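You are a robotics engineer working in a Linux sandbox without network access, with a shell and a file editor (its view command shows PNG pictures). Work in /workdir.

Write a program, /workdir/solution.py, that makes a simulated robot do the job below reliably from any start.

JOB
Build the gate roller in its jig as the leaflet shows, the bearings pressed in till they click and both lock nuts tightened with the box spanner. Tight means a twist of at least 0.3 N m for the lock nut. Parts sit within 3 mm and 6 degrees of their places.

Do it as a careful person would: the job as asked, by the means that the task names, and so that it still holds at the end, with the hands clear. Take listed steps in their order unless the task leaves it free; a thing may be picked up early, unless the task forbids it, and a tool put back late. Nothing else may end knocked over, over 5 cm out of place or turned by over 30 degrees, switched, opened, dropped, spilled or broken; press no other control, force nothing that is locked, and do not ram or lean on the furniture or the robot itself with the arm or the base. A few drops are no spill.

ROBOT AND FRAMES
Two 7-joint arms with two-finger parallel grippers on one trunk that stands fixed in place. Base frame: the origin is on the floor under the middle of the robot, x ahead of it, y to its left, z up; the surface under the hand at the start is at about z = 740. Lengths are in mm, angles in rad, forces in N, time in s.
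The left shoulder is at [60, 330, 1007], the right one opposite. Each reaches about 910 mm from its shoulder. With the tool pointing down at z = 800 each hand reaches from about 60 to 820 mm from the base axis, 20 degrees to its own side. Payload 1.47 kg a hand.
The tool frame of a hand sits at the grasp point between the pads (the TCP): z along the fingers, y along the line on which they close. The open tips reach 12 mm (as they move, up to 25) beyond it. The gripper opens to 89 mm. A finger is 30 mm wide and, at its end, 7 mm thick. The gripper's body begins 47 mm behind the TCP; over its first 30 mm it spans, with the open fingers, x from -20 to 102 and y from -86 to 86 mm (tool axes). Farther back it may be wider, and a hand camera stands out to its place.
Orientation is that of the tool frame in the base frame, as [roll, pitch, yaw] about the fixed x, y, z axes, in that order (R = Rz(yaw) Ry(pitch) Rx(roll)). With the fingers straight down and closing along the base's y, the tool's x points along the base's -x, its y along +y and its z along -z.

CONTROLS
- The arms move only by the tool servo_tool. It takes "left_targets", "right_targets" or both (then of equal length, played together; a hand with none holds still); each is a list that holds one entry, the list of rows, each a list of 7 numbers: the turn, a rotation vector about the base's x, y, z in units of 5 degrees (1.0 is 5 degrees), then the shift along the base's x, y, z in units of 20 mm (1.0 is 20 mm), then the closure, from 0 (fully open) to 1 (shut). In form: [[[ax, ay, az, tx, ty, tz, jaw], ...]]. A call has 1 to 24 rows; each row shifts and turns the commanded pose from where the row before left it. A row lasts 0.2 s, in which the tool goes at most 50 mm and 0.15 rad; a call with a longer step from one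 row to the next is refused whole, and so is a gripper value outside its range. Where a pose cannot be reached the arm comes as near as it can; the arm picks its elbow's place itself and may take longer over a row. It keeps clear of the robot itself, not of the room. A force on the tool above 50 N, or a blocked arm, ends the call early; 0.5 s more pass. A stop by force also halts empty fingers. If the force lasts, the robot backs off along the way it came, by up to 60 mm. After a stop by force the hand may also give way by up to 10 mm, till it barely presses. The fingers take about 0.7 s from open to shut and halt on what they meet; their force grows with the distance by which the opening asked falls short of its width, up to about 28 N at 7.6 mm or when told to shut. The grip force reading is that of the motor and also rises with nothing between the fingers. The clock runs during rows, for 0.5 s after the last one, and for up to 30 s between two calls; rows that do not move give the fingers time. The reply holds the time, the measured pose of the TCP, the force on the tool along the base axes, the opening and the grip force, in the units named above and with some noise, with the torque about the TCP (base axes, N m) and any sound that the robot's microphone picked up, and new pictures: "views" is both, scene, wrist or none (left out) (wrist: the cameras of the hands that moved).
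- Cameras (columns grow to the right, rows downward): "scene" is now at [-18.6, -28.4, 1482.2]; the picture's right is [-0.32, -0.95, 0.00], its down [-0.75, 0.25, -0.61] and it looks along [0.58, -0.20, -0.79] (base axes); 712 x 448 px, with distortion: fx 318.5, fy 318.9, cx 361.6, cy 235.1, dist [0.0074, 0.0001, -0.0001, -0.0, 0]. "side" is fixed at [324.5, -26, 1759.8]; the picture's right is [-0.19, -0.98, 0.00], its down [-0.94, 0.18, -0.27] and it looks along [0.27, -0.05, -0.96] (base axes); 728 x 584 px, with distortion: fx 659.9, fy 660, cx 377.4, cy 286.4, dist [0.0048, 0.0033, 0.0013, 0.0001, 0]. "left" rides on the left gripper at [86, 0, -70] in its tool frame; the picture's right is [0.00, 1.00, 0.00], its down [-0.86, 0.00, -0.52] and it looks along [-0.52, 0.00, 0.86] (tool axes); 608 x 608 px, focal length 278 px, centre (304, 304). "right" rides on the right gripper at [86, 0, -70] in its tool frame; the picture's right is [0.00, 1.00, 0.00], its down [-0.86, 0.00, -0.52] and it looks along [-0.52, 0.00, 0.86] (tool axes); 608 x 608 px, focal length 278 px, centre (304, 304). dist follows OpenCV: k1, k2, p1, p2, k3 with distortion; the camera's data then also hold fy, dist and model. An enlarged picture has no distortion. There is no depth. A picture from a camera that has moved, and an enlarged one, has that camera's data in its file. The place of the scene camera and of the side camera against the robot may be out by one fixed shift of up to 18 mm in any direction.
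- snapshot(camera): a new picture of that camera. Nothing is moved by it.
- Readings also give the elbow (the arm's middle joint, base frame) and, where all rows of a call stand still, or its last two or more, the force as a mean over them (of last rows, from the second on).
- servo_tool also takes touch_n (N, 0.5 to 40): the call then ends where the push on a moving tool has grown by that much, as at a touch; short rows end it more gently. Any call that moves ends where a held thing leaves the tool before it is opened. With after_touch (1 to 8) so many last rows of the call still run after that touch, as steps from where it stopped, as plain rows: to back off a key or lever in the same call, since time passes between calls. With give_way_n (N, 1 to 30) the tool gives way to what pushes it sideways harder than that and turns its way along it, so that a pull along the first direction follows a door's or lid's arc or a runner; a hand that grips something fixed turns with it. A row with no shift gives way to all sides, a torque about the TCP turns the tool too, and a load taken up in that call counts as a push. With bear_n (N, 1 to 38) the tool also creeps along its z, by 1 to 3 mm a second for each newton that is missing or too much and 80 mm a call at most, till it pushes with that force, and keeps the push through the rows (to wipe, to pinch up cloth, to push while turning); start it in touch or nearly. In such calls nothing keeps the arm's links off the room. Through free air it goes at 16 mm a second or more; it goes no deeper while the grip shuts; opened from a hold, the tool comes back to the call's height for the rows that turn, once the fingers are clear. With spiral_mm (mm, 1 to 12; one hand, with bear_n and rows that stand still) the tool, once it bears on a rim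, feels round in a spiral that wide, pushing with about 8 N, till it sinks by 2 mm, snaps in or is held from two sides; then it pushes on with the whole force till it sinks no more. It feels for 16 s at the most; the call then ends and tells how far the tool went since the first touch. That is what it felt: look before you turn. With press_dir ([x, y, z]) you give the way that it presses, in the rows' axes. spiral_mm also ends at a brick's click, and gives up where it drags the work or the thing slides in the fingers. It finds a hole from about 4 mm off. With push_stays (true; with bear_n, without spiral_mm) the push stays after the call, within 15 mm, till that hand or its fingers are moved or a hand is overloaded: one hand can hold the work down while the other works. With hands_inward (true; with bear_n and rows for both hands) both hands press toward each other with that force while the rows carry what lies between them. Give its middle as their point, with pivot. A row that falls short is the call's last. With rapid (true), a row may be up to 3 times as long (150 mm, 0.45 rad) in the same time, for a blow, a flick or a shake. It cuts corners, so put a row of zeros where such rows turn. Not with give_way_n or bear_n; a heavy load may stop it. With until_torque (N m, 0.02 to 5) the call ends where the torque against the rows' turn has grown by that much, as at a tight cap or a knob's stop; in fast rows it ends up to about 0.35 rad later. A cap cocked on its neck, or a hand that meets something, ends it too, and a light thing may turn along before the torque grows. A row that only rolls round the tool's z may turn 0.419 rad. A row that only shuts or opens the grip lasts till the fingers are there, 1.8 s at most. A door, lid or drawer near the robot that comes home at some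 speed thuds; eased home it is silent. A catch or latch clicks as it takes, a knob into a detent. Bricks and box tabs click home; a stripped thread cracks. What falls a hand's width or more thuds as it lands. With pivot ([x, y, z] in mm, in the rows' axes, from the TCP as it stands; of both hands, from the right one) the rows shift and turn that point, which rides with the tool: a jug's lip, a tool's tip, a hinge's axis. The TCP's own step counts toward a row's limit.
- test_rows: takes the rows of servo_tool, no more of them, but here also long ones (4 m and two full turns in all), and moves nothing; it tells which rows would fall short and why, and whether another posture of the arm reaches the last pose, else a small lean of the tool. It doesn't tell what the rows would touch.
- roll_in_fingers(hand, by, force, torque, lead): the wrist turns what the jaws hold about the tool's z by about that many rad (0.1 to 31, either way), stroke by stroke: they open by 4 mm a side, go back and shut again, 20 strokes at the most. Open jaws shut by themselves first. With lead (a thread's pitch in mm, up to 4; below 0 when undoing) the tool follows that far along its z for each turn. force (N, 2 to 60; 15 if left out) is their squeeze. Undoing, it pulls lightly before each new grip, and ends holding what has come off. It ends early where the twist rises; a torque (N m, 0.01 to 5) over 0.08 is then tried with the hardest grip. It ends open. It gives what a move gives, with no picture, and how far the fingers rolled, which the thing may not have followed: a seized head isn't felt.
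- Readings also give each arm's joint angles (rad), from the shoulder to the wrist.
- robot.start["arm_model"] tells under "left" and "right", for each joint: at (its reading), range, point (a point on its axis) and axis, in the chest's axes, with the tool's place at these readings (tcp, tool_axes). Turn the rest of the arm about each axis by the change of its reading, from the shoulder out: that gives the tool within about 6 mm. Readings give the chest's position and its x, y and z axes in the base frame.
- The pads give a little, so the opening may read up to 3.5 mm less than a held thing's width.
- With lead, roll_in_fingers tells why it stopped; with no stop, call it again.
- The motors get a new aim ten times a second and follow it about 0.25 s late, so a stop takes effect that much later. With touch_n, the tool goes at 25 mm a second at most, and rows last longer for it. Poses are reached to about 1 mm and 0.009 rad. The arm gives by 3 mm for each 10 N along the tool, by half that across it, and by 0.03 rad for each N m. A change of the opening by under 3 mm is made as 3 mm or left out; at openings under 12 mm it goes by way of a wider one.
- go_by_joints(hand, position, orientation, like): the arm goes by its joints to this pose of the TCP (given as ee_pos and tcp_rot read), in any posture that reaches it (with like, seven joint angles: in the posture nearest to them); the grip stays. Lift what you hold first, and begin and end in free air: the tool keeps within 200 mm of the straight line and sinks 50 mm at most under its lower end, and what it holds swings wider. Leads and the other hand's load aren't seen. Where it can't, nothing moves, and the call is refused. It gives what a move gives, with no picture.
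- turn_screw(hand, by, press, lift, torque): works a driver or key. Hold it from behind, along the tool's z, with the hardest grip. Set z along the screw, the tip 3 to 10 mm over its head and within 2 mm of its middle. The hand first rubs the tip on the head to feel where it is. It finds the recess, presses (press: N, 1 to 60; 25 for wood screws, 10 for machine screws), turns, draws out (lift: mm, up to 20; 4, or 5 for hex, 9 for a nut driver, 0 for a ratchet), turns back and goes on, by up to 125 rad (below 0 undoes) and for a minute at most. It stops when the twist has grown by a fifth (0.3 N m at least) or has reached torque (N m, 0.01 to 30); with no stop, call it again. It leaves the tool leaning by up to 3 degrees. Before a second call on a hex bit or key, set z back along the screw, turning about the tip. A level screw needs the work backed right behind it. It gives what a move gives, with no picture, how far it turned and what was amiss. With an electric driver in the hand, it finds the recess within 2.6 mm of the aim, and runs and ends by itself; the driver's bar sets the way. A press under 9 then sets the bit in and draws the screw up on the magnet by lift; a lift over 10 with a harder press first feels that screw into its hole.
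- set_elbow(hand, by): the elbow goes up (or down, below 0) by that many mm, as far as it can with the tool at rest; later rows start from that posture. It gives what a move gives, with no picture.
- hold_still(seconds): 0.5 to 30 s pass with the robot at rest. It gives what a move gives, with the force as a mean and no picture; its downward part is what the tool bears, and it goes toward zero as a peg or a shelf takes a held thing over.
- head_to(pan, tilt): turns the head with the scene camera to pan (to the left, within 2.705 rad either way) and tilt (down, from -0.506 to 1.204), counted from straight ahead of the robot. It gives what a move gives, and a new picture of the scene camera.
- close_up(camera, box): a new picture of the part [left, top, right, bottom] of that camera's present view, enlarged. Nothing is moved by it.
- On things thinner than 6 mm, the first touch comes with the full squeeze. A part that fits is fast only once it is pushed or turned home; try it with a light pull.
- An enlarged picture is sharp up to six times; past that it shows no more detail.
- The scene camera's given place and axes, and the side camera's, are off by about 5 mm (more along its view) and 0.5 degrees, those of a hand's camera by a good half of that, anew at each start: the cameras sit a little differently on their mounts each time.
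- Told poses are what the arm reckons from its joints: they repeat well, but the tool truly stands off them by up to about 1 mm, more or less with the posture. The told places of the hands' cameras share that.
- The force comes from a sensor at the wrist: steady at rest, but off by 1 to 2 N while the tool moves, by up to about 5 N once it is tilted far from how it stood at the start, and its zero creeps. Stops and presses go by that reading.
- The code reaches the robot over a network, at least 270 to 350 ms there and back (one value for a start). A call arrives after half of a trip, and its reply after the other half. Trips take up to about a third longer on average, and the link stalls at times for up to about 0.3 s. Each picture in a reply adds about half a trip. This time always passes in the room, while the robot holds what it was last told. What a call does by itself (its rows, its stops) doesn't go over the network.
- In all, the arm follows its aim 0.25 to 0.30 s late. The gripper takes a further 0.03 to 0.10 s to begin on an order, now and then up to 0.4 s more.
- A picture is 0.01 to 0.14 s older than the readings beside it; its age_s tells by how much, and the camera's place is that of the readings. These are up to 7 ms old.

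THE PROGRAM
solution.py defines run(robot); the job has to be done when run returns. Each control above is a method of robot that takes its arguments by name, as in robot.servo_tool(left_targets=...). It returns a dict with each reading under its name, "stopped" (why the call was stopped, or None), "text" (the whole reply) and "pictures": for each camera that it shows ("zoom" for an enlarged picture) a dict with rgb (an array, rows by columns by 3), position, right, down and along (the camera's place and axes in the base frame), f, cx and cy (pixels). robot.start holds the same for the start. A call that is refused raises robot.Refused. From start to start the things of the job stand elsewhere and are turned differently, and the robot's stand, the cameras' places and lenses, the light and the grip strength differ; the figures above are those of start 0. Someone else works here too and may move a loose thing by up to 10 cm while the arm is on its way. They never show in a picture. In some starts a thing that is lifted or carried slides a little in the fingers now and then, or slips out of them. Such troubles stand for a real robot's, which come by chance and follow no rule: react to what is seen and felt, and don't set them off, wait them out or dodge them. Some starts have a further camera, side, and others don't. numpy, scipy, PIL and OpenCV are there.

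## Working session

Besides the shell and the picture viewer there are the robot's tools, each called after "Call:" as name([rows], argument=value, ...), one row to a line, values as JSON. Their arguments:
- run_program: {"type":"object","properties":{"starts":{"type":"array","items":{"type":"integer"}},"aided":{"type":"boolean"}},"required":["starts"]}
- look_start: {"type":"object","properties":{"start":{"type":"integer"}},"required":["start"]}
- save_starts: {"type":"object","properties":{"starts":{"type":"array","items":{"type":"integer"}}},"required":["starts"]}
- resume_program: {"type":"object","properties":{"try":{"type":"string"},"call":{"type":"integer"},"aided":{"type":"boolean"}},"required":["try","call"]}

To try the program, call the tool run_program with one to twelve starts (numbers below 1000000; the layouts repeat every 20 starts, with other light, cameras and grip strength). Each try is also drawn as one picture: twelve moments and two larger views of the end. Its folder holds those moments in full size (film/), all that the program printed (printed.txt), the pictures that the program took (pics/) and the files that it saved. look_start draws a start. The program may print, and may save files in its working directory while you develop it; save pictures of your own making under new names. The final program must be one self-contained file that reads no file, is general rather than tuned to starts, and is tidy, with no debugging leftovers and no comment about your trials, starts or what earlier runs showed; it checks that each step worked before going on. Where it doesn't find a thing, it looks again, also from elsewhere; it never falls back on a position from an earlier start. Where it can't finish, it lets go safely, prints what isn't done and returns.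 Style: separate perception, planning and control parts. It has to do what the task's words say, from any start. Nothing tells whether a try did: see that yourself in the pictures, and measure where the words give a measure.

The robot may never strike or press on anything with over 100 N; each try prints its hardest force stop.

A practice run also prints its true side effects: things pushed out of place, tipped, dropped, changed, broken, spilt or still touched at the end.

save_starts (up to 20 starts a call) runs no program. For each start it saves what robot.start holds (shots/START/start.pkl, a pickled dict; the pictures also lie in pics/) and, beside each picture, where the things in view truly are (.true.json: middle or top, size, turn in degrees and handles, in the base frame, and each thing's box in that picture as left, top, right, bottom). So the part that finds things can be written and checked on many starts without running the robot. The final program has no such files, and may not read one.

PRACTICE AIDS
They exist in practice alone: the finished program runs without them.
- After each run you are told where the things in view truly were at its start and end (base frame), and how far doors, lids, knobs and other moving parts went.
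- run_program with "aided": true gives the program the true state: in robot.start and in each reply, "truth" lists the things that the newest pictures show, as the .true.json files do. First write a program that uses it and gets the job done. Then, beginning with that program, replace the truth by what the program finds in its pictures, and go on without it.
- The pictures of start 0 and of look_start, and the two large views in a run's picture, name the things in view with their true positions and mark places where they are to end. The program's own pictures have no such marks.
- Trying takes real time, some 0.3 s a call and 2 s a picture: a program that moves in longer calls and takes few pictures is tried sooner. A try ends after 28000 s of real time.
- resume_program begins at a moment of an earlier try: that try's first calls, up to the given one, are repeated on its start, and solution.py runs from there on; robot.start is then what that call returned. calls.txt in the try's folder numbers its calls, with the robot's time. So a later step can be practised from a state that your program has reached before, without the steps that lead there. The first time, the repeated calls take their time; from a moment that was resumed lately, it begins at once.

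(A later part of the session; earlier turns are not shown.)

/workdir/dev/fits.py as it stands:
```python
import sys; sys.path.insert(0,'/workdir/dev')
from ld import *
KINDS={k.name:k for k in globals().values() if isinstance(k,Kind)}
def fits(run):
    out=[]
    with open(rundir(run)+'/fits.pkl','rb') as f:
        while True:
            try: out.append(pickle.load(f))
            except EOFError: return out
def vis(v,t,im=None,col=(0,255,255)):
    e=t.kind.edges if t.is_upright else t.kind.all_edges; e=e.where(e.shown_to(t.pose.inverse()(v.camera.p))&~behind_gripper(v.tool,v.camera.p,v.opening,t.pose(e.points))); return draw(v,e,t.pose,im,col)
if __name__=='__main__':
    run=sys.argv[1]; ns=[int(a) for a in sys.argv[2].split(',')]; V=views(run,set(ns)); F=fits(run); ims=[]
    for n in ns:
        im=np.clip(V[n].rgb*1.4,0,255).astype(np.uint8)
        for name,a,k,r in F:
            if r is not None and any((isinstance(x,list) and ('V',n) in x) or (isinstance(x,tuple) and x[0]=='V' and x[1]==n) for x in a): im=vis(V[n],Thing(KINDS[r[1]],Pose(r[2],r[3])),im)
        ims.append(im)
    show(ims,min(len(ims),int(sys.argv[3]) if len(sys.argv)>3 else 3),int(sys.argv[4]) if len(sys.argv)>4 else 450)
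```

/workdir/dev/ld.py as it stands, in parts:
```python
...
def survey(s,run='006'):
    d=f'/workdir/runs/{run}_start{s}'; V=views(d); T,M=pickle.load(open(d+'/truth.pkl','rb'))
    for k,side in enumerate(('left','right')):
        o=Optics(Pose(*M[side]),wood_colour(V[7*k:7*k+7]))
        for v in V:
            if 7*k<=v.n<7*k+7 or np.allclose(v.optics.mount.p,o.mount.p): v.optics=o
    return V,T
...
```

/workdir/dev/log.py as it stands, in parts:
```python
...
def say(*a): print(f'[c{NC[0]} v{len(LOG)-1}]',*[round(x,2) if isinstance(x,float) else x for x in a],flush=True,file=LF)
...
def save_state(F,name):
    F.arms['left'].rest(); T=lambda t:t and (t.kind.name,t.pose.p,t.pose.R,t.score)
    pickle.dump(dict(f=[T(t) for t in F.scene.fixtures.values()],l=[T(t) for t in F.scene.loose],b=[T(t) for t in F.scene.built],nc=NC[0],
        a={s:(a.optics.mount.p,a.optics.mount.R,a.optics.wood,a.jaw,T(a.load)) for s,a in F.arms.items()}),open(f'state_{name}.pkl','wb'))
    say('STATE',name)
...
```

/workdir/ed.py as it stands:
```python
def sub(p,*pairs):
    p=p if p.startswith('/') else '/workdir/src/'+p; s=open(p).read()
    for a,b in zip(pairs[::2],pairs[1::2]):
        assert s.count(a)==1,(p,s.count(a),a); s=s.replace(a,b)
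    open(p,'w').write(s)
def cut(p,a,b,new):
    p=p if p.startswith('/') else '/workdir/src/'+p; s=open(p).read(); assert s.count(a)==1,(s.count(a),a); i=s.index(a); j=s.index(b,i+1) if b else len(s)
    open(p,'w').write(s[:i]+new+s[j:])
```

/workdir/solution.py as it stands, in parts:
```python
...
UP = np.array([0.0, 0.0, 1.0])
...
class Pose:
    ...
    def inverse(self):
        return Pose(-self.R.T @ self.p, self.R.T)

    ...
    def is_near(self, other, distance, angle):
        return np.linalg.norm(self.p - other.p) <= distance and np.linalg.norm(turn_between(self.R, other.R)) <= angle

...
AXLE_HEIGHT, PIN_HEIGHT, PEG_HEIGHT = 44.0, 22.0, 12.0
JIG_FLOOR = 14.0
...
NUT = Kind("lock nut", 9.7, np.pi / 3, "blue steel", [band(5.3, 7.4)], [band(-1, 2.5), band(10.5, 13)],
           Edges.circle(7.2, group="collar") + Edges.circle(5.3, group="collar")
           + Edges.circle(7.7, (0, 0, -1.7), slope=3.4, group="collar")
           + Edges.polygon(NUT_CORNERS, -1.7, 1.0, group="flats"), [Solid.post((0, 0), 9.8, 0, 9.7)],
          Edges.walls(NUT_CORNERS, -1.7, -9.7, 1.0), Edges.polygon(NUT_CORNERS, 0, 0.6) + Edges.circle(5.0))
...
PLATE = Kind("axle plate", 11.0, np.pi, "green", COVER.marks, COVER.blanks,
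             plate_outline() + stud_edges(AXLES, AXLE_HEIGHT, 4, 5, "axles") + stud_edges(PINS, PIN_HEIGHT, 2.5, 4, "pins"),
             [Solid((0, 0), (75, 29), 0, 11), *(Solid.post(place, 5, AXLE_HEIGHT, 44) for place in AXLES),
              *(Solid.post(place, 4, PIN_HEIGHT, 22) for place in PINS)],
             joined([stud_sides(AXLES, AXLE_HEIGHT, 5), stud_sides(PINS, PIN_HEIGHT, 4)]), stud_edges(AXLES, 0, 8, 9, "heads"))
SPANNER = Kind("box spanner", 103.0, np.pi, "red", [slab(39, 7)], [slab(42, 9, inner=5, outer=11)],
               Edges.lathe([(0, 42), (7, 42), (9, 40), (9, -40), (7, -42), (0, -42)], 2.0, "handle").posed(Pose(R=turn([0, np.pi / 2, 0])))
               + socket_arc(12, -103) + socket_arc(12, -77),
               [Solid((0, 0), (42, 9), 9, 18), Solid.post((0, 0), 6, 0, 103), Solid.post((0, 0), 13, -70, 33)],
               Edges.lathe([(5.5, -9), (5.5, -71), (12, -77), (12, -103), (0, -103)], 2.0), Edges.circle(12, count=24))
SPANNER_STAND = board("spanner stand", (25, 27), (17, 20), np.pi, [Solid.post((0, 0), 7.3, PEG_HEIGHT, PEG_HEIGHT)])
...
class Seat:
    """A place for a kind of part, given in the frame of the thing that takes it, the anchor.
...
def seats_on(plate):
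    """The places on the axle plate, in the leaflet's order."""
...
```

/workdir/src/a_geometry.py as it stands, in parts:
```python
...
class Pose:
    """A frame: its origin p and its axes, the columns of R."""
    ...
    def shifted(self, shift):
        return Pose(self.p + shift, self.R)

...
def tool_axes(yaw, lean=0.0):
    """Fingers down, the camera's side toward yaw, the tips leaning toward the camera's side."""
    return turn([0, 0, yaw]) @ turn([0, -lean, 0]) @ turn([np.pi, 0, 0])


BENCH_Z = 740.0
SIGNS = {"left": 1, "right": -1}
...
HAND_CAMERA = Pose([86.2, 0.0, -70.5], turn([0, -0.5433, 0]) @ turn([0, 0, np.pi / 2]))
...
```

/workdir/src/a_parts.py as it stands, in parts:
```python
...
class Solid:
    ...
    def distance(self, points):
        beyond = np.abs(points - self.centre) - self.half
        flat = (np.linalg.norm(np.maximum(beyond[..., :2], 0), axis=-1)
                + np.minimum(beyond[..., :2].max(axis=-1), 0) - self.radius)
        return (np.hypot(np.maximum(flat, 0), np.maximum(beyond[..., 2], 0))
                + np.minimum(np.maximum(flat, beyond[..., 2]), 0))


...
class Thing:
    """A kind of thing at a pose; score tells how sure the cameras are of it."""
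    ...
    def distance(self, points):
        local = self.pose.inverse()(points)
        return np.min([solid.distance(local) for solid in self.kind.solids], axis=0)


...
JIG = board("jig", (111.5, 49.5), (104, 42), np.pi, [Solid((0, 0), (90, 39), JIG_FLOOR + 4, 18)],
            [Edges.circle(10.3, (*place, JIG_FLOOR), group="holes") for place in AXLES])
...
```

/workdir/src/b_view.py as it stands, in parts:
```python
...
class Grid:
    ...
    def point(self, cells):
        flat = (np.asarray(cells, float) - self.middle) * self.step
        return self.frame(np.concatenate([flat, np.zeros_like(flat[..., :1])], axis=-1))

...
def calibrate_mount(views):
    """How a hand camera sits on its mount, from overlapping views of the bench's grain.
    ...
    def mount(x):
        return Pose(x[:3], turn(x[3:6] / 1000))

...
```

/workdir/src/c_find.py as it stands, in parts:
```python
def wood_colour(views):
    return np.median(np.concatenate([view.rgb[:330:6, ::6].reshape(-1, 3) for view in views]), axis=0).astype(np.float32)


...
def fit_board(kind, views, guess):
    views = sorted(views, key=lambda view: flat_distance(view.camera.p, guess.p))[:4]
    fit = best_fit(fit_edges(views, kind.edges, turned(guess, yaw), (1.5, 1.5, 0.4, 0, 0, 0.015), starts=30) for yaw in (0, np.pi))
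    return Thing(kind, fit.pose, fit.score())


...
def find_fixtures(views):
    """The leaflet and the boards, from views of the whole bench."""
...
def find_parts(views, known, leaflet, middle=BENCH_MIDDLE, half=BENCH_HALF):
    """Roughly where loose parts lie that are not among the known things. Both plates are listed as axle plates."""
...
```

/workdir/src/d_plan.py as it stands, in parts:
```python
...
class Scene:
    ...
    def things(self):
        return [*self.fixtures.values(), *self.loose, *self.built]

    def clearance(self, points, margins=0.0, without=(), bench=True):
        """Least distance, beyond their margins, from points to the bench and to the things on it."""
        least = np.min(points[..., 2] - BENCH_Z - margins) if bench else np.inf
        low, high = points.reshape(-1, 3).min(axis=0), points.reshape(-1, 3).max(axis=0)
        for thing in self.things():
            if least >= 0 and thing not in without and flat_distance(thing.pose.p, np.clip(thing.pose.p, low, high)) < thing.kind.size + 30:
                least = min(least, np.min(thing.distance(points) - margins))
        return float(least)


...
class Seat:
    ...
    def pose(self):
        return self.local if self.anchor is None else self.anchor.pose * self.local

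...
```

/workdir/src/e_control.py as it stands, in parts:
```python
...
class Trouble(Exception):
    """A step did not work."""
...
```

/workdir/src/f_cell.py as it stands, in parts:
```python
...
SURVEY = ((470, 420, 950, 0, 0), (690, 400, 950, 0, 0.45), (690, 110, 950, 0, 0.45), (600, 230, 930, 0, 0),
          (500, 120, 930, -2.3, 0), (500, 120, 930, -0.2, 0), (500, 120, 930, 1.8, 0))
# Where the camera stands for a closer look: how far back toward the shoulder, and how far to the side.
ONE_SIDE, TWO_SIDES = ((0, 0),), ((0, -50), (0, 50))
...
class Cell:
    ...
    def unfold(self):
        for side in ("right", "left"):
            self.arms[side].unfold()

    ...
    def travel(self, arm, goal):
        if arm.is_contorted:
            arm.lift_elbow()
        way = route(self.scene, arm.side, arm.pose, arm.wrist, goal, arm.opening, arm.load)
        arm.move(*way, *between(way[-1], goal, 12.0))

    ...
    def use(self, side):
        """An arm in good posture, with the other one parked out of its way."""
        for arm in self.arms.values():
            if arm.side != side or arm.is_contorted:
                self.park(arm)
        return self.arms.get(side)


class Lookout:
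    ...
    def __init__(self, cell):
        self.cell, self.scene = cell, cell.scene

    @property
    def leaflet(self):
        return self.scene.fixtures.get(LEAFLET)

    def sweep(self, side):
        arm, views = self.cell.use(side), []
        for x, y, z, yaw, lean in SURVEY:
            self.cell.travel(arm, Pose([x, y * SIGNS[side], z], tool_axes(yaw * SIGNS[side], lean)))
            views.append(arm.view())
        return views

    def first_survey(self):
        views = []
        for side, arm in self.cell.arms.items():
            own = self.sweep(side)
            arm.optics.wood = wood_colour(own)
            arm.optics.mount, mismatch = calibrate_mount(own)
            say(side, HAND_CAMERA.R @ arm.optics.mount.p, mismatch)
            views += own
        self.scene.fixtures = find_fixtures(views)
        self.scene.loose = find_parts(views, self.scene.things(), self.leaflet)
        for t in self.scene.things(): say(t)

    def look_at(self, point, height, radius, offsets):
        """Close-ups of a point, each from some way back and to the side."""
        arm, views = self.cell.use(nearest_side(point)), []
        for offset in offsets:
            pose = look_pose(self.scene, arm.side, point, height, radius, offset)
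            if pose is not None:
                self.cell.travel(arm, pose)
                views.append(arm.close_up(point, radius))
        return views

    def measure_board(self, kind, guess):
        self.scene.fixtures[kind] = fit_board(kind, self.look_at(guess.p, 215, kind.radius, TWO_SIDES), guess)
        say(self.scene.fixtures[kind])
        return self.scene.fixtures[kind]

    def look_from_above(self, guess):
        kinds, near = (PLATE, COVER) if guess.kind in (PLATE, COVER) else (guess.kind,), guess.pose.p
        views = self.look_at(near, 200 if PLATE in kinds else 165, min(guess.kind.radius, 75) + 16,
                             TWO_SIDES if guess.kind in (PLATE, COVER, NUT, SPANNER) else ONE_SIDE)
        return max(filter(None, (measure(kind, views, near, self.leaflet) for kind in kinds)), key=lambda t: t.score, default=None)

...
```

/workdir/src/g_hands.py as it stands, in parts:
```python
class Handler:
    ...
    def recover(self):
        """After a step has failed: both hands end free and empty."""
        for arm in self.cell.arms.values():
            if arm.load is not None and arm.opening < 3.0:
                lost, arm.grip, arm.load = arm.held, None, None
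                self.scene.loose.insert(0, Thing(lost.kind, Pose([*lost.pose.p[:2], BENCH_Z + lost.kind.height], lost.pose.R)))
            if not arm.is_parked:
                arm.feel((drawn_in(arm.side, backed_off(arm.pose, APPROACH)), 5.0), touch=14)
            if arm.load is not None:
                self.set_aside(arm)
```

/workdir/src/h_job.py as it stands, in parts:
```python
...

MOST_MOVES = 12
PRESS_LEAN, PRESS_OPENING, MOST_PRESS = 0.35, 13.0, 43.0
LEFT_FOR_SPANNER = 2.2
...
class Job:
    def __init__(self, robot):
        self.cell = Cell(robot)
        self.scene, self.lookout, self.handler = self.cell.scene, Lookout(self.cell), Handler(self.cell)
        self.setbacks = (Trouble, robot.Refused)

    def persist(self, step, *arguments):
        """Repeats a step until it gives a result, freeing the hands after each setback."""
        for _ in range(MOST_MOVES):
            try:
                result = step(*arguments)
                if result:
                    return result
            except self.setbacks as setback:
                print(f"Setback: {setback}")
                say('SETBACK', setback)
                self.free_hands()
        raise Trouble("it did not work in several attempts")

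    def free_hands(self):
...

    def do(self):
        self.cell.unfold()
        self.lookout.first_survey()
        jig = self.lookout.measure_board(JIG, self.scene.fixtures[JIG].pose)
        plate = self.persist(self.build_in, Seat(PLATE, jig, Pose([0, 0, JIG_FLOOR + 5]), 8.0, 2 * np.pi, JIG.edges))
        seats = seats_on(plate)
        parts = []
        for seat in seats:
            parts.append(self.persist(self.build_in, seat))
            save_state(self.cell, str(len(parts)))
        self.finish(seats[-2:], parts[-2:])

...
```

```bash
cd /workdir && python3 - <<'EOF'
from ed import *
sub('f_cell.py','''# Where the camera stands''','''# Each further survey looks from a little elsewhere.
SURVEY_SHIFTS = ((0, 0, 0), (-45, 50, 0), (-30, -55, 25))
# Where the camera stands''',
'''        self.cell, self.scene = cell, cell.scene

    @property
    def leaflet''','''        self.cell, self.scene = cell, cell.scene
        self.shifts = {side: itertools.cycle(SURVEY_SHIFTS) for side in SIGNS}

    @property
    def leaflet''',
'''        arm, views = self.cell.use(side), []
        for x, y, z, yaw, lean in SURVEY:
            self.cell.travel(arm, Pose([x, y * SIGNS[side], z], tool_axes(yaw * SIGNS[side], lean)))''',
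'''        arm, shift, views = self.cell.use(side), next(self.shifts[side]), []
        for x, y, z, yaw, lean in SURVEY:
            self.cell.travel(arm, Pose([x, y * SIGNS[side], z], tool_axes(yaw * SIGNS[side], lean)).shifted(shift))''')
cut('f_cell.py','    def first_survey(self):','    def look_at(','''    def survey(self):
        """Calibrates the hand cameras and finds all that is on the bench; gives the jig."""
        views = []
        for side, arm in self.cell.arms.items():
            own = self.sweep(side)
            arm.optics.wood = wood_colour(own)
            arm.optics.mount, mismatch = calibrate_mount(own)
            say(side, HAND_CAMERA.R @ arm.optics.mount.p, mismatch)
            if mismatch > 1.0:
                raise Trouble(f"the pictures of the {side} camera do not fit together")
            views += own
        fixtures = self.scene.fixtures = find_fixtures(views)
        if JIG not in fixtures:
            raise Trouble("no jig is to be found")
        self.scene.loose = find_parts(views, list(fixtures.values()), self.leaflet)
        for t in self.scene.things(): say(t)
        close_ups = self.look_at(fixtures[JIG].pose.p, 215, JIG.radius, TWO_SIDES)
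        fixtures[JIG] = fit_board(JIG, close_ups or views, fixtures[JIG].pose)
        say(fixtures[JIG])
        return fixtures[JIG]

''')
cut('f_cell.py','    def measure_board(self','    def look_from_above','')
sub('d_plan.py','''    def clearance(self, points''','''    def level_under(self, point):
        """The height of the bench, or of the topmost thing, straight under a point."""
        return max([BENCH_Z] + [thing.pose.p[2] for thing in self.things() if thing.distance([*point[:2], thing.pose.p[2] - 1]) < 0])

    def clearance(self, points''')
sub('g_hands.py','''                self.scene.loose.insert(0, Thing(lost.kind, Pose([*lost.pose.p[:2], BENCH_Z + lost.kind.height], lost.pose.R)))''',
'''                lost.pose = Pose([*lost.pose.p[:2], self.scene.level_under(lost.pose.p) + lost.kind.height])
                self.scene.loose.insert(0, lost)''')
EOF
grep -h -E "^\[c[0-9]+ v(6|13)\] (left|right|<spanner stand|<leaflet|<jig)" runs/01[78]_*/log.txt | cut -c1-110 | awk '{print $3,$NF}' | sort | awk '{a[$1]=a[$1]" "$2} END{for(k in a) print k,a[k]}'
```

```text
left  0.22 0.23 0.24 0.24 0.25 0.25 0.26 0.27 0.27 0.27 0.27 0.29 0.29 0.33 0.35 0.36
right  0.18 0.18 0.2 0.2 0.21 0.21 0.21 0.24 0.24 0.26 0.27 0.28 0.31 0.31 0.32 0.32
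<jig  s0.43> s0.45> s0.46> s0.47> s0.49> s0.50> s0.50> s0.51> s0.51> s0.56> s0.57> s0.59> s0.61> s0.61> s0.63> s0.67>
<spanner  s0.30> s0.31> s0.31> s0.33> s0.33> s0.34> s0.34> s0.35> s0.37> s0.39> s0.41> s0.43> s0.47> s0.47> s0.54> s0.54>
<leaflet  s0.70> s0.70> s0.71> s0.71> s0.71> s0.71> s0.71> s0.72> s0.74> s0.74> s0.78> s0.78> s0.83> s0.83> s0.83> s0.84>
```

```bash
cd /workdir && grep -c "def survey" src/f_cell.py && python3 - <<'EOF'
from ed import *
sub('f_cell.py','''        if JIG not in fixtures:
            raise Trouble("no jig is to be found")
''','''        for kind in (JIG, SPANNER_STAND):
            if kind not in fixtures:
                raise Trouble(f"no {kind.name} is to be found")
''')
sub('h_job.py','''        self.setbacks = (Trouble, robot.Refused)
''','''        self.setbacks = (Trouble, robot.Refused)
        self.to_do = [*(f"build in the {kind.name}" for kind in [PLATE, *(seat.kind for seat in seats_on(None))]),
                      "tighten the first lock nut", "tighten the second lock nut", "put the spanner back", "check the work"]
''',
'''        raise Trouble("it did not work in several attempts")
''','''        raise Trouble("several attempts did not help")

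    def tick_off(self, step, *arguments):
        result = self.persist(step, *arguments)
        say('DONE', self.to_do[0])
        self.to_do.pop(0)
        save_state(self.cell, str(len(self.to_do)))
        return result
''')
cut('h_job.py','    def do(self):',None,'''    # ----- the whole

    def check(self, seats):
        """Tells whether both nuts are seen down on the cover, over the jig's holes; then all under them is in place too."""
        jig = self.scene.fixtures[JIG].pose
        for seat in seats:
            nut = self.lookout.look_from_above(Thing(NUT, seat.pose))
            say('check', nut, nut and jig.inverse()(nut.pose.p) - seat.local.p - PLATE_IN_JIG.p)
            if nut is None or not nut.pose.is_near(jig * PLATE_IN_JIG * seat.local, 4.0, np.pi):
                raise Trouble("a lock nut does not show in its place")
        return True

    def do(self):
        self.cell.unfold()
        jig = self.persist(self.lookout.survey)
        seats = seats_on(self.tick_off(self.build_in, Seat(PLATE, jig, PLATE_IN_JIG, 8.0, 2 * np.pi, JIG.edges)))
        parts = {seat: self.tick_off(self.build_in, seat) for seat in seats}
        nut_seats = [seat for seat in seats if seat.kind is NUT]
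        for seat in nut_seats:
            self.tick_off(self.tighten, seat, parts[seat])
        self.tick_off(self.put_spanner_back, Seat(SPANNER, self.scene.fixtures[SPANNER_STAND], Pose(UP * SPANNER.height),
                                                  PEG_HEIGHT, np.pi, SPANNER_STAND.edges))
        self.tick_off(self.check, nut_seats)

    def withdraw(self):
        self.cell.use(None)
        return True


def run(robot):
    job = Job(robot)
    for stage in (job.do, functools.partial(job.persist, job.withdraw)):
        try:
            stage()
        except job.setbacks as setback:
            print(f"Stopped: {setback}.")
    print(f"Not done: {', '.join(job.to_do)}." if job.to_do else "The gate roller is built and both lock nuts are tight.")
''')
sub('h_job.py','MOST_MOVES = 12\n','MOST_MOVES = 16\nPLATE_IN_JIG = Pose(UP * (JIG_FLOOR + 5))\n')
EOF
./build.sh dev/log.py && python3 -c "import solution" && rm -f log.txt joints.txt && python3 -m pyflakes solution.py 2>/dev/null | head; cp -r src src_v22
```

```text
1
2199 solution.py
```

Call:
run_program(starts=[220,221,209,210,211,212,214,215])

```text
start 220: the program ran to its end; ended at 2034 s after 850 calls; force stops 0; side effects: none; picture: runs/022_start220/film.png
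truly, at the start (base frame, mm): axle plate middle [522.0, 20.0, 780.0], turned -40.0 degrees; stem block middle [546.0, 145.0, 754.0], turned -76.0 degrees; cover plate middle [725.0, 240.0, 766.0], turned -91.0 degrees; grooved wheel middle [537.0, -4.0, 749.0], turned 123.0 degrees; brass spacer middle [679.0, -312.0, 744.0], turned -115.0 degrees; brass spacer middle [592.0, -400.0, 744.0], turned 17.0 degrees; grooved wheel middle [738.0, -101.0, 749.0], turned -93.0 degrees; brass spacer middle [826.0, -99.0, 744.0], turned -172.0 degrees; brass spacer middle [629.0, -191.0, 744.0], turned -102.0 degrees; ball bearing middle [487.0, -314.0, 744.0], turned 168.0 degrees; lock nut middle [764.0, -215.0, 760.0], turned -95.0 degrees; ball bearing middle [536.0, -194.0, 744.0], turned 123.0 degrees; lock nut middle [770.0, -250.0, 764.0], turned -90.0 degrees; box spanner middle [600.0, 390.0, 808.0], turned 0.0 degrees
truly, at the end (base frame, mm): axle plate middle [630.0, 0.0, 787.0], turned -91.0 degrees; stem block middle [612.0, 0.0, 785.0], turned -90.0 degrees; cover plate middle [630.0, 0.0, 801.0], turned -90.0 degrees; grooved wheel middle [644.0, -45.0, 780.0], turned 167.0 degrees; brass spacer middle [645.0, 45.0, 793.0], turned -130.0 degrees; brass spacer middle [645.0, 44.0, 775.0], turned 52.0 degrees; grooved wheel middle [645.0, 45.0, 780.0], turned -79.0 degrees; brass spacer middle [644.0, -45.0, 775.0], turned -158.0 degrees; brass spacer middle [644.0, -45.0, 793.0], turned -84.0 degrees; ball bearing middle [644.0, -45.0, 784.0], turned -166.0 degrees; lock nut middle [644.0, 45.0, 808.0], turned -17.0 degrees; ball bearing middle [645.0, 45.0, 784.0], turned 138.0 degrees; lock nut middle [644.0, -45.0, 807.0], turned -109.0 degrees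; box spanner middle [600.0, 390.0, 808.0], turned 0.0 degrees
Setback: the right arm was stopped: stopped in row 8 (right hand): the held thing left the tool; the commanded pose is now the measured one
Setback: the right arm was stopped: stopped in row 7 (right hand): the held thing left the tool; the commanded pose is now the measured one
Setback: the lock nut has slipped
The gate roller is built and both lock nuts are tight.

start 221: the program ran to its end; ended at 1566 s after 615 calls; force stops 0; side effects: none; picture: runs/022_start221/film.png
truly, at the start (base frame, mm): axle plate middle [662.0, 48.0, 770.0], turned -97.0 degrees; stem block middle [483.0, 407.0, 754.0], turned 21.0 degrees; cover plate middle [706.0, 337.0, 766.0], turned -90.0 degrees; grooved wheel middle [789.0, -211.0, 749.0], turned 112.0 degrees; brass spacer middle [486.0, 210.0, 744.0], turned -4.0 degrees; brass spacer middle [540.0, -86.0, 744.0], turned 148.0 degrees; grooved wheel middle [760.0, 108.0, 749.0], turned 152.0 degrees; brass spacer middle [367.0, 88.0, 744.0], turned -174.0 degrees; brass spacer middle [613.0, -232.0, 744.0], turned -51.0 degrees; ball bearing middle [425.0, -81.0, 744.0], turned 14.0 degrees; lock nut middle [732.0, -117.0, 756.0], turned -95.0 degrees; ball bearing middle [536.0, -257.0, 744.0], turned 142.0 degrees; lock nut middle [720.0, -150.0, 764.0], turned -90.0 degrees; box spanner middle [550.0, 490.0, 808.0], turned 0.0 degrees
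truly, at the end (base frame, mm): axle plate middle [580.0, 100.0, 787.0], turned -91.0 degrees; stem block middle [562.0, 101.0, 785.0], turned -90.0 degrees; cover plate middle [580.0, 100.0, 801.0], turned -90.0 degrees; grooved wheel middle [594.0, 145.0, 780.0], turned 157.0 degrees; brass spacer middle [594.0, 55.0, 793.0], turned -18.0 degrees; brass spacer middle [594.0, 145.0, 793.0], turned 158.0 degrees; grooved wheel middle [594.0, 55.0, 780.0], turned 166.0 degrees; brass spacer middle [594.0, 55.0, 775.0], turned -160.0 degrees; brass spacer middle [595.0, 145.0, 775.0], turned -28.0 degrees; ball bearing middle [594.0, 55.0, 784.0], turned 15.0 degrees; lock nut middle [594.0, 145.0, 808.0], turned -61.0 degrees; ball bearing middle [594.0, 145.0, 784.0], turned 173.0 degrees; lock nut middle [594.0, 55.0, 807.0], turned -115.0 degrees; box spanner middle [549.0, 490.0, 808.0], turned 0.0 degrees
The gate roller is built and both lock nuts are tight.

start 209: the program ran to its end; ended at 1510 s after 580 calls; force stops 0; side effects: none; picture: runs/022_start209/film.png
truly, at the start (base frame, mm): axle plate middle [703.0, 27.0, 766.0], turned 109.0 degrees; stem block middle [438.0, 180.0, 754.0], turned 114.0 degrees; cover plate middle [685.0, 242.0, 766.0], turned -93.0 degrees; grooved wheel middle [749.0, 57.0, 749.0], turned 175.0 degrees; brass spacer middle [562.0, 140.0, 744.0], turned -171.0 degrees; brass spacer middle [741.0, -135.0, 744.0], turned -113.0 degrees; grooved wheel middle [598.0, -297.0, 749.0], turned -146.0 degrees; brass spacer middle [439.0, -13.0, 744.0], turned -170.0 degrees; brass spacer middle [466.0, 42.0, 744.0], turned 141.0 degrees; ball bearing middle [695.0, -325.0, 744.0], turned 162.0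 degrees; lock nut middle [720.0, -200.0, 764.0], turned -90.0 degrees; ball bearing middle [401.0, -243.0, 744.0], turned -156.0 degrees; lock nut middle [720.0, -250.0, 764.0], turned -90.0 degrees; box spanner middle [550.0, 390.0, 808.0], turned 0.0 degrees
truly, at the end (base frame, mm): axle plate middle [580.0, 0.0, 787.0], turned -91.0 degrees; stem block middle [562.0, 0.0, 785.0], turned -91.0 degrees; cover plate middle [580.0, 0.0, 801.0], turned -90.0 degrees; grooved wheel middle [595.0, 45.0, 780.0], turned 174.0 degrees; brass spacer middle [594.0, -46.0, 775.0], turned -97.0 degrees; brass spacer middle [594.0, 44.0, 775.0], turned -115.0 degrees; grooved wheel middle [594.0, -46.0, 780.0], turned -102.0 degrees; brass spacer middle [594.0, -46.0, 793.0], turned 175.0 degrees; brass spacer middle [594.0, 44.0, 793.0], turned 139.0 degrees; ball bearing middle [594.0, -46.0, 784.0], turned -165.0 degrees; lock nut middle [594.0, 44.0, 808.0], turned -61.0 degrees; ball bearing middle [595.0, 45.0, 784.0], turned -138.0 degrees; lock nut middle [594.0, -46.0, 807.0], turned -106.0 degrees; box spanner middle [549.0, 390.0, 808.0], turned 0.0 degrees
The gate roller is built and both lock nuts are tight.

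start 210: the program ran to its end; ended at 537 s after 248 calls; force stops 0; side effects: none; picture: runs/022_start210/film.png
truly, at the start (base frame, mm): axle plate middle [684.0, 212.0, 769.0], turned 107.0 degrees; stem block middle [477.0, 304.0, 754.0], turned -50.0 degrees; cover plate middle [703.0, 392.0, 766.0], turned -88.0 degrees; grooved wheel middle [444.0, 101.0, 749.0], turned -175.0 degrees; brass spacer middle [479.0, -138.0, 744.0], turned 60.0 degrees; brass spacer middle [568.0, -94.0, 744.0], turned -3.0 degrees; grooved wheel middle [743.0, -243.0, 749.0], turned -96.0 degrees; brass spacer middle [725.0, 168.0, 745.0], turned 96.0 degrees; brass spacer middle [778.0, -43.0, 744.0], turned -118.0 degrees; ball bearing middle [633.0, -68.0, 744.0], turned -104.0 degrees; lock nut middle [729.0, -66.0, 756.0], turned -92.0 degrees; ball bearing middle [874.0, -88.0, 744.0], turned 74.0 degrees; lock nut middle [720.0, -100.0, 764.0], turned -90.0 degrees; box spanner middle [550.0, 540.0, 808.0], turned 0.0 degrees
truly, at the end (base frame, mm): axle plate middle [580.0, 149.0, 787.0], turned -90.0 degrees; stem block middle [477.0, 304.0, 754.0], turned -50.0 degrees; cover plate middle [703.0, 392.0, 766.0], turned -88.0 degrees; grooved wheel middle [594.0, 194.0, 780.0], turned -144.0 degrees; brass spacer middle [479.0, -138.0, 744.0], turned 60.0 degrees; brass spacer middle [595.0, 104.0, 775.0], turned 12.0 degrees; grooved wheel middle [595.0, 103.0, 780.0], turned -50.0 degrees; brass spacer middle [725.0, 168.0, 744.0], turned 96.0 degrees; brass spacer middle [595.0, 194.0, 775.0], turned -88.0 degrees; ball bearing middle [633.0, -68.0, 744.0], turned -104.0 degrees; lock nut middle [729.0, -66.0, 756.0], turned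 -92.0 degrees; ball bearing middle [915.0, -130.0, 744.0], turned 75.0 degrees; lock nut middle [720.0, -100.0, 764.0], turned -90.0 degrees; box spanner middle [550.0, 540.0, 808.0], turned 0.0 degrees
Setback: the right arm was stopped: stopped in row 8 (right hand): the held thing left the tool; the commanded pose is now the measured one
Setback: there is no way to take the ball bearing
Setback: there is no way to take the ball bearing
Setback: there is no way to take the ball bearing
Setback: there is no way to take the ball bearing
Setback: there is no way to take the ball bearing
Setback: there is no way to take the ball bearing
Setback: there is no way to take the ball bearing
Setback: there is no way to take the ball bearing
Setback: there is no way to take the ball bearing
Setback: there is no way to take the ball bearing
Setback: there is no way to take the ball bearing
Setback: there is no way to take the ball bearing
Setback: there is no way to take the ball bearing
Setback: there is no way to take the ball bearing
Setback: there is no way to take the ball bearing
Setback: there is no way to take the ball bearing
Stopped: several attempts did not help.
Not done: build in the ball bearing, build in the ball bearing, build in the brass spacer, build in the brass spacer, build in the stem block, build in the cover plate, build in the lock nut, build in the lock nut, tighten the first lock nut, tighten the second lock nut, put the spanner back, check the work.

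start 211: the program ran to its end; ended at 1737 s after 688 calls; force stops 0; side effects: none; picture: runs/022_start211/film.png
truly, at the start (base frame, mm): axle plate middle [610.0, 267.0, 778.0], turned 24.0 degrees; stem block middle [389.0, 50.0, 754.0], turned -96.0 degrees; cover plate middle [761.0, 237.0, 766.0], turned -95.0 degrees; grooved wheel middle [750.0, -109.0, 749.0], turned 44.0 degrees; brass spacer middle [512.0, 30.0, 744.0], turned -136.0 degrees; brass spacer middle [829.0, -361.0, 744.0], turned -169.0 degrees; grooved wheel middle [517.0, -158.0, 749.0], turned 83.0 degrees; brass spacer middle [736.0, 99.0, 744.0], turned -136.0 degrees; brass spacer middle [680.0, -397.0, 744.0], turned -58.0 degrees; ball bearing middle [622.0, -328.0, 744.0], turned -81.0 degrees; lock nut middle [762.0, -216.0, 756.0], turned -94.0 degrees; ball bearing middle [702.0, -319.0, 744.0], turned -125.0 degrees; lock nut middle [770.0, -250.0, 764.0], turned -90.0 degrees; box spanner middle [600.0, 390.0, 808.0], turned 0.0 degrees
truly, at the end (base frame, mm): axle plate middle [630.0, 0.0, 787.0], turned -90.0 degrees; stem block middle [611.0, 0.0, 785.0], turned -90.0 degrees; cover plate middle [630.0, 0.0, 801.0], turned -90.0 degrees; grooved wheel middle [644.0, 45.0, 780.0], turned 73.0 degrees; brass spacer middle [644.0, -45.0, 793.0], turned -138.0 degrees; brass spacer middle [644.0, 45.0, 775.0], turned -137.0 degrees; grooved wheel middle [644.0, -45.0, 780.0], turned 113.0 degrees; brass spacer middle [644.0, 45.0, 793.0], turned -127.0 degrees; brass spacer middle [643.0, -44.0, 775.0], turned -31.0 degrees; ball bearing middle [644.0, 45.0, 784.0], turned -47.0 degrees; lock nut middle [644.0, 45.0, 808.0], turned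 -71.0 degrees; ball bearing middle [644.0, -45.0, 784.0], turned -95.0 degrees; lock nut middle [643.0, -45.0, 807.0], turned -120.0 degrees; box spanner middle [599.0, 391.0, 808.0], turned 0.0 degrees
Setback: the fingers do not get down to the bearing
Setback: the brass spacer is no longer where it was
The gate roller is built and both lock nuts are tight.

start 212: the program ran to its end; ended at 1556 s after 615 calls; force stops 0; side effects: none; picture: runs/022_start212/film.png
truly, at the start (base frame, mm): axle plate middle [500.0, 99.0, 766.0], turned -111.0 degrees; stem block middle [756.0, 64.0, 754.0], turned -170.0 degrees; cover plate middle [761.0, 290.0, 766.0], turned -90.0 degrees; grooved wheel middle [514.0, -303.0, 749.0], turned -68.0 degrees; brass spacer middle [452.0, -61.0, 744.0], turned -59.0 degrees; brass spacer middle [528.0, -81.0, 744.0], turned 117.0 degrees; grooved wheel middle [457.0, -165.0, 749.0], turned 29.0 degrees; brass spacer middle [560.0, 19.0, 744.0], turned -83.0 degrees; brass spacer middle [544.0, -186.0, 744.0], turned 60.0 degrees; ball bearing middle [611.0, -363.0, 744.0], turned 53.0 degrees; lock nut middle [772.0, -165.0, 760.0], turned -90.0 degrees; ball bearing middle [775.0, -39.0, 744.0], turned -120.0 degrees; lock nut middle [770.0, -200.0, 764.0], turned -90.0 degrees
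truly, at the end (base frame, mm): axle plate middle [630.0, 50.0, 787.0], turned -91.0 degrees; stem block middle [612.0, 50.0, 785.0], turned -91.0 degrees; cover plate middle [630.0, 49.0, 801.0], turned -90.0 degrees; grooved wheel middle [644.0, 4.0, 780.0], turned -25.0 degrees; brass spacer middle [645.0, 94.0, 793.0], turned -33.0 degrees; brass spacer middle [643.0, 4.0, 793.0], turned 116.0 degrees; grooved wheel middle [644.0, 94.0, 780.0], turned 103.0 degrees; brass spacer middle [643.0, 4.0, 775.0], turned -133.0 degrees; brass spacer middle [644.0, 94.0, 775.0], turned 63.0 degrees; ball bearing middle [644.0, 94.0, 784.0], turned 78.0 degrees; lock nut middle [644.0, 4.0, 807.0], turned -69.0 degrees; ball bearing middle [644.0, 4.0, 784.0], turned -78.0 degrees; lock nut middle [644.0, 94.0, 808.0], turned -56.0 degrees; box spanner middle [599.0, 440.0, 808.0], turned 0.0 degrees
Setback: the right arm was stopped: stopped in row 9 (right hand): the held thing left the tool; the commanded pose is now the measured one
The gate roller is built and both lock nuts are tight.

start 214: the program ran to its end; ended at 1256 s after 666 calls; force stops 0; side effects: none; picture: runs/022_start214/film.png
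truly, at the start (base frame, mm): axle plate middle [728.0, 52.0, 769.0], turned -84.0 degrees; stem block middle [383.0, 170.0, 754.0], turned 12.0 degrees; cover plate middle [709.0, 237.0, 766.0], turned -88.0 degrees; grooved wheel middle [643.0, -255.0, 749.0], turned 98.0 degrees; brass spacer middle [799.0, -18.0, 744.0], turned 15.0 degrees; grooved wheel middle [572.0, -356.0, 749.0], turned -46.0 degrees; brass spacer middle [573.0, -225.0, 744.0], turned -111.0 degrees; brass spacer middle [423.0, -94.0, 744.0], turned 44.0 degrees; ball bearing middle [433.0, -18.0, 744.0], turned -152.0 degrees; lock nut middle [707.0, -215.0, 756.0], turned -88.0 degrees; ball bearing middle [733.0, -57.0, 744.0], turned 84.0 degrees; lock nut middle [720.0, -250.0, 764.0], turned -90.0 degrees; box spanner middle [550.0, 390.0, 808.0], turned 0.0 degrees
truly, at the end (base frame, mm): axle plate middle [581.0, 1.0, 787.0], turned -90.0 degrees; stem block middle [383.0, 170.0, 754.0], turned 12.0 degrees; cover plate middle [709.0, 237.0, 766.0], turned -88.0 degrees; grooved wheel middle [595.0, 46.0, 780.0], turned 128.0 degrees; brass spacer middle [722.0, 4.0, 744.0], turned 67.0 degrees; brass spacer middle [595.0, 46.0, 775.0], turned 6.0 degrees; grooved wheel middle [595.0, -44.0, 780.0], turned 60.0 degrees; brass spacer middle [594.0, -44.0, 775.0], turned -97.0 degrees; brass spacer middle [423.0, -94.0, 744.0], turned 44.0 degrees; ball bearing middle [595.0, 46.0, 784.0], turned -164.0 degrees; lock nut middle [707.0, -215.0, 756.0], turned -88.0 degrees; ball bearing middle [595.0, -45.0, 784.0], turned 50.0 degrees; lock nut middle [720.0, -250.0, 764.0], turned -90.0 degrees; box spanner middle [550.0, 390.0, 808.0], turned 0.0 degrees
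Setback: the ball bearing does not sit in the fingers as it should
Setback: the bearing did not click
Setback: the bearing did not click
Setback: the bearing did not click
Setback: the bearing did not click
Setback: the bearing did not click
Setback: the bearing did not click
Setback: the bearing did not click
Setback: the bearing did not click
Setback: the bearing did not click
Setback: the bearing did not click
Setback: the bearing did not click
Setback: the bearing did not click
Setback: the bearing did not click
Setback: the bearing did not click
Stopped: several attempts did not help.
Not done: build in the ball bearing, build in the brass spacer, build in the brass spacer, build in the stem block, build in the cover plate, build in the lock nut, build in the lock nut, tighten the first lock nut, tighten the second lock nut, put the spanner back, check the work.

start 215: the program ran to its end; ended at 1651 s after 663 calls; force stops 0; side effects: none; picture: runs/022_start215/film.png
truly, at the start (base frame, mm): axle plate middle [722.0, 125.0, 766.0], turned -91.0 degrees; stem block middle [398.0, 329.0, 754.0], turned 100.0 degrees; cover plate middle [709.0, 386.0, 766.0], turned -94.0 degrees; grooved wheel middle [424.0, 165.0, 749.0], turned -19.0 degrees; brass spacer middle [740.0, -320.0, 744.0], turned 15.0 degrees; brass spacer middle [839.0, -48.0, 744.0], turned 128.0 degrees; grooved wheel middle [502.0, -175.0, 749.0], turned 45.0 degrees; brass spacer middle [827.0, -132.0, 744.0], turned 27.0 degrees; brass spacer middle [641.0, -226.0, 744.0], turned -151.0 degrees; ball bearing middle [580.0, -24.0, 744.0], turned -130.0 degrees; lock nut middle [720.0, -50.0, 764.0], turned -90.0 degrees; ball bearing middle [656.0,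 -128.0, 744.0], turned 11.0 degrees; lock nut middle [720.0, -100.0, 764.0], turned -90.0 degrees; box spanner middle [550.0, 540.0, 808.0], turned 0.0 degrees
truly, at the end (base frame, mm): axle plate middle [580.0, 150.0, 787.0], turned -91.0 degrees; stem block middle [562.0, 150.0, 785.0], turned -90.0 degrees; cover plate middle [580.0, 149.0, 801.0], turned -90.0 degrees; grooved wheel middle [595.0, 194.0, 780.0], turned -34.0 degrees; brass spacer middle [595.0, 194.0, 775.0], turned 60.0 degrees; brass spacer middle [595.0, 194.0, 793.0], turned 158.0 degrees; grooved wheel middle [593.0, 104.0, 780.0], turned 75.0 degrees; brass spacer middle [593.0, 104.0, 775.0], turned 65.0 degrees; brass spacer middle [593.0, 104.0, 793.0], turned -113.0 degrees; ball bearing middle [593.0, 104.0, 784.0], turned -117.0 degrees; lock nut middle [594.0, 104.0, 807.0], turned -133.0 degrees; ball bearing middle [595.0, 194.0, 784.0], turned 42.0 degrees; lock nut middle [594.0, 194.0, 808.0], turned -61.0 degrees; box spanner middle [550.0, 540.0, 808.0], turned 0.0 degrees
Setback: the brass spacer is no longer where it was
The gate roller is built and both lock nuts are tight.
```

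```bash
cd /workdir; sed -n '/DONE build in the ball/,$p' runs/022_start214/log.txt | cut -c1-250 | head -48
```

```text
[c192 v49] DONE build in the ball bearing
[c193 v49] STATE 11
[c196 v50] inspect <ball bearing [733.6 -57.6 749. ] y0.0 t0.0 s0.75> <ball bearing [733.6  -57.6  748.69] y0.0 t0.0 s0.93>
[c196 v50] height None
[c196 v50] <grip right w30 <[-1.2  -0.32 20.27] y15.0 t2.9> lean 0.05 c2.88 goal <[594.81 -44.41 794.98] y15.0 t0.0>>
[c199 v51] hover 0.9 [ 0.13  0.22 -0.  ]
[c202 v51] down [ 0.47 -0.3   0.14]
[c203 v51] shut 29.7 [-0.6 -0.1  0.9]
[c206 v52] aim 0.94 [ 0.04  0.41 -0.  ]
[c208 v53] in hand 0.09 [ 0.36  1.38 20.76] [ 0.28  1.26 -0.18] [0.01 0.   0.  ] 28.8
[c208 v53] SETBACK the ball bearing does not sit in the fingers as it should
[c209 v53]   > servo_tool {'touch_n': 14} stopped in row 1 (right hand): the held thing left the tool  <[594.4 -44.8 858.7] y30.6 t3.2> [-0.1 -0.5  0. ] [ 0.08 -0.01 -0.01] 0.0
[c209 v53] aside <[399.17  49.2  769.91] y48.2 t2.9> <ball bearing [ 0.08  0.12 20.94] y15.4 t177.1 s1.00>
[c211 v53] set [ 0.73  0.4  -3.01]
[c217 v54] inspect <ball bearing [400.58  50.28 745.98] y32.8 t0.5 s1.00> None
[c225 v58] new []
[c225 v58] spots []
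[c254 v72] new [<box spanner [548.94 388.3  856.  ] y0.0 t0.0 s0.99>, <axle plate [712. 237. 760.] y92.6 t0.0 s0.98>, <ball bearing [ 732.  -147.2  749. ] y0.0 t0.0 s0.96>, <stem block [380.8 185.4 767. ] y10.3 t0.0 s0.91>, <lock nut [ 706.4 -214.4  
[c256 v73] inspect <ball bearing [ 732.  -147.2  749. ] y0.0 t0.0 s0.96> <ball bearing [ 731.89 -147.45  748.97] y0.0 t0.0 s0.92>
[c256 v73] height None
[c256 v73] <grip right w30 <[-0.   0.  19.2] y75.0 t0.0> lean 0.0 c2.26 goal <[594.85 -44.   794.98] y-45.0 t0.0>>
[c259 v74] hover 0.87 [-0.18  0.22  0.  ]
[c264 v74] down [ 0.5   0.33 -0.67]
[c265 v74] shut 29.7 [ 0.2 -0.1  0. ]
[c268 v75] aim 0.95 [-0.01 -0.29  0.  ]
[c270 v76] in hand 0.9 [-1.05  0.04 18.82] [-0.63  0.55 -0.01] [-0.  0.  0.] 29.7
[c276 v76] slide [ 0.02 -0.29 -0.2 ] 28.8 [-1.2 -1.   3.5]
[c280 v77] inspect <ball bearing [594.83 -44.59 794.78] y-44.7 t0.1 s1.00> <ball bearing [594.98 -44.84 788.94] y0.0 t1.6 s0.81>
[c280 v77] height 0.16
[c286 v77]   > servo_tool {'touch_n': 4} stopped in row 23 (right hand): the force on the tool changed by as much as was asked  <[600.4 -42.1 817.2] y28.1 t20.1> [-0.4 -0.4  0.4] [ 0.03 -0.05 -0.01] 12.3
[c286 v77] press touch [ 0.52  0.13 -0.12] 12.3
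[c303 v77] pressed False [-3.1 -1.9 43.3] [-11.35  -6.55 -36.  ] [-0.18  0.23 -0.22]
[c305 v77] SETBACK the bearing did not click
[c308 v78] inspect <ball bearing [594.98 -44.84 788.94] y0.0 t1.6 s0.81> <ball bearing [595.08 -44.48 789.  ] y0.0 t0.0 s0.83>
[c308 v78] height 0.22
[c313 v78]   > servo_tool {'touch_n': 4} stopped in row 21 (right hand): the force on the tool changed by as much as was asked  <[600.  -41.9 817.1] y28.1 t20.5> [-0.5 -0.4  0.7] [ 0.05 -0.03  0.  ] 12.3
[c313 v78] press touch [ 0.03 -0.04 -0.22] 12.3
[c330 v78] pressed False [-3.4 -2.2 43.5] [-11.6   -7.22 -36.  ] [-0.97 -0.34 -0.32]
[c332 v78] SETBACK the bearing did not click
[c335 v79] inspect <ball bearing [595.08 -44.48 789.  ] y0.0 t0.0 s0.83> <ball bearing [594.93 -45.4  789.02] y0.0 t0.0 s0.81>
[c335 v79] height 0.24
[c340 v79]   > servo_tool {'touch_n': 4} stopped in row 23 (right hand): the force on the tool changed by as much as was asked  <[600.  -42.2 817.2] y28.2 t19.9> [-0.2 -0.5  0.4] [0.06 0.   0.  ] 12.3
[c340 v79] press touch [ 0.17  0.59 -0.12] 12.3
[c357 v79] pressed False [-3.4 -2.1 43.1] [-11.25  -6.88 -36.  ] [-0.43  0.59 -0.62]
[c359 v79] SETBACK the bearing did not click
[c362 v80] inspect <ball bearing [594.93 -45.4  789.02] y0.0 t0.0 s0.81> <ball bearing [595.02 -44.71 789.01] y0.0 t0.0 s0.81>
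[c362 v80] height 0.22
[c365 v80]   > servo_tool {'touch_n': 4} stopped in row 23 (right hand): the force on the tool changed by as much as was asked  <[600.3 -42.5 817.1] y28.0 t19.8> [-0.2 -0.2  0.8] [ 0.02 -0.01 -0.02] 12.3
```

```bash
cd /workdir && grep -B12 -A12 -m1 "SETBACK" runs/022_start210/log.txt | cut -c1-220; grep leaflet runs/022_*/log.txt | cut -c1-100; cat dev/p1.py | head -14
```

```text
[c135 v38] slide [0.29 0.27 0.11] 44.0 [0.7 1.4 1.1]
[c139 v39] inspect <grooved wheel [594.64 194.27 788.86] y30.8 t0.2 s1.00> <grooved wheel [594.04 194.24 789.05] y-0.0 t0.6 s0.92>
[c139 v39] height 0.29
[c139 v39] DONE build in the grooved wheel
[c140 v39] STATE 13
[c143 v40] inspect <grooved wheel [ 743.04 -243.04  758.  ] y0.0 t0.0 s0.87> <grooved wheel [ 743.14 -243.62  757.67] y0.0 t0.0 s0.86>
[c143 v40] height None
[c143 v40] <grip right w56 <[0. 0. 5.] y0.0 t0.0> lean 0.0 c0.44 goal <[595.25 104.01 788.75] y45.6 t0.0>>
[c146 v41] hover 0.79 [-0.3  -0.13  0.  ]
[c148 v41] down [-0.24  0.05 -0.37]
[c149 v41] shut 55.6 [-0.8 -0.3  0.3]
[c151 v41]   > servo_tool {} stopped in row 8 (right hand): the held thing left the tool  <[ 679.6 -149.1  793.4] y14.5 t0.4> [-0.2  0.2 -0.1] [-0.04 -0.05  0.01] 0.0
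[c151 v41] SETBACK the right arm was stopped: stopped in row 8 (right hand): the held thing left the tool; the commanded pose is now the measured one
[c154 v42] inspect <grooved wheel [ 679.9  -148.86  758.  ] y0.0 t0.0 s1.00> None
[c162 v46] new [<grooved wheel [ 711.26 -190.3   758.  ] y0.0 t0.0 s0.98>]
[c164 v47] inspect <grooved wheel [ 711.26 -190.3   758.  ] y0.0 t0.0 s0.98> <grooved wheel [ 711.12 -191.57  757.87] y0.0 t0.0 s0.84>
[c164 v47] height None
[c164 v47] <grip right w56 <[-0.  0.  5.] y15.0 t0.0> lean 0.0 c0.43 goal <[595.25 104.01 788.75] y30.6 t0.0>>
[c167 v48] hover 0.78 [ 0.17 -0.34 -0.  ]
[c169 v48] down [0.11 0.21 0.03]
[c170 v48] shut 55.6 [0.  0.1 0.2]
[c173 v49] aim 0.94 [-0.06 -0.34 -0.  ]
[c175 v50] in hand 0.82 [-0.79 -0.16  5.22] [-0.93  0.39 -0.11] [0. 0. 0.] 55.6
[c182 v50] slide [ 0.12 -0.52  0.23] 44.0 [-0.4 -0.4  1.4]
[c187 v51] inspect <grooved wheel [595.31 103.15 788.98] y30.5 t0.0 s1.00> <grooved wheel [595.03 103.14 788.71] y-0.0 t0.0 s0.89>
runs/022_start209/log.txt:[c31 v13] <leaflet [835. -36. 741.] y-88.4 t0.0 s0.71>
runs/022_start210/log.txt:[c31 v13] <leaflet [829. 156. 741.] y-85.0 t0.0 s0.73>
runs/022_start211/log.txt:[c31 v13] <leaflet [838. -63. 741.] y-90.1 t0.0 s0.72>
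runs/022_start212/log.txt:[c31 v13] <leaflet [895.  63. 741.] y-91.9 t0.0 s0.81>
runs/022_start214/log.txt:[c31 v13] <leaflet [832.   0. 741.] y-90.1 t0.0 s0.75>
runs/022_start215/log.txt:[c31 v13] <leaflet [823. 201. 741.] y-90.1 t0.0 s0.70>
runs/022_start220/log.txt:[c31 v13] <leaflet [895.   6. 741.] y-91.9 t0.0 s0.83>
runs/022_start221/log.txt:[c31 v13] <leaflet [826.  75. 741.] y-91.9 t0.0 s0.71>
import sys; sys.path.insert(0,'/workdir/dev')
from fits import *
import re,time
Thing.__repr__=lambda t:f"<{t.kind.name} {t.pose.p} y{np.degrees(t.pose.yaw):.1f} t{np.degrees(t.pose.tilt):.1f} s{t.score:.2f}>"
Pose.__repr__=lambda t:f"<{t.p} y{np.degrees(t.yaw):.1f} t{np.degrees(t.tilt):.1f}>"
Grip.__repr__=lambda g:f"<grip {g.side} w{g.handle.width} {g.tool} lean {g.lean} c{g.cost:.2f} goal {g.goal}>"
def state(path):
    d=pickle.load(open(path,'rb')); T=lambda t:t and Thing(KINDS[t[0]],Pose(t[1],t[2]),t[3]); s=Scene()
    s.fixtures={KINDS[t[0]]:T(t) for t in d['f']}; s.loose=[T(t) for t in d['l']]; s.built=[T(t) for t in d['b']]; return s
def from_log(run):
    s=Scene()
    for l in open(run+'/log.txt'):
        m=re.match(r'\[c\d+ v13\] <([a-z ]+) \[(.*)\] y(\S+)',l)
        if m:
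```

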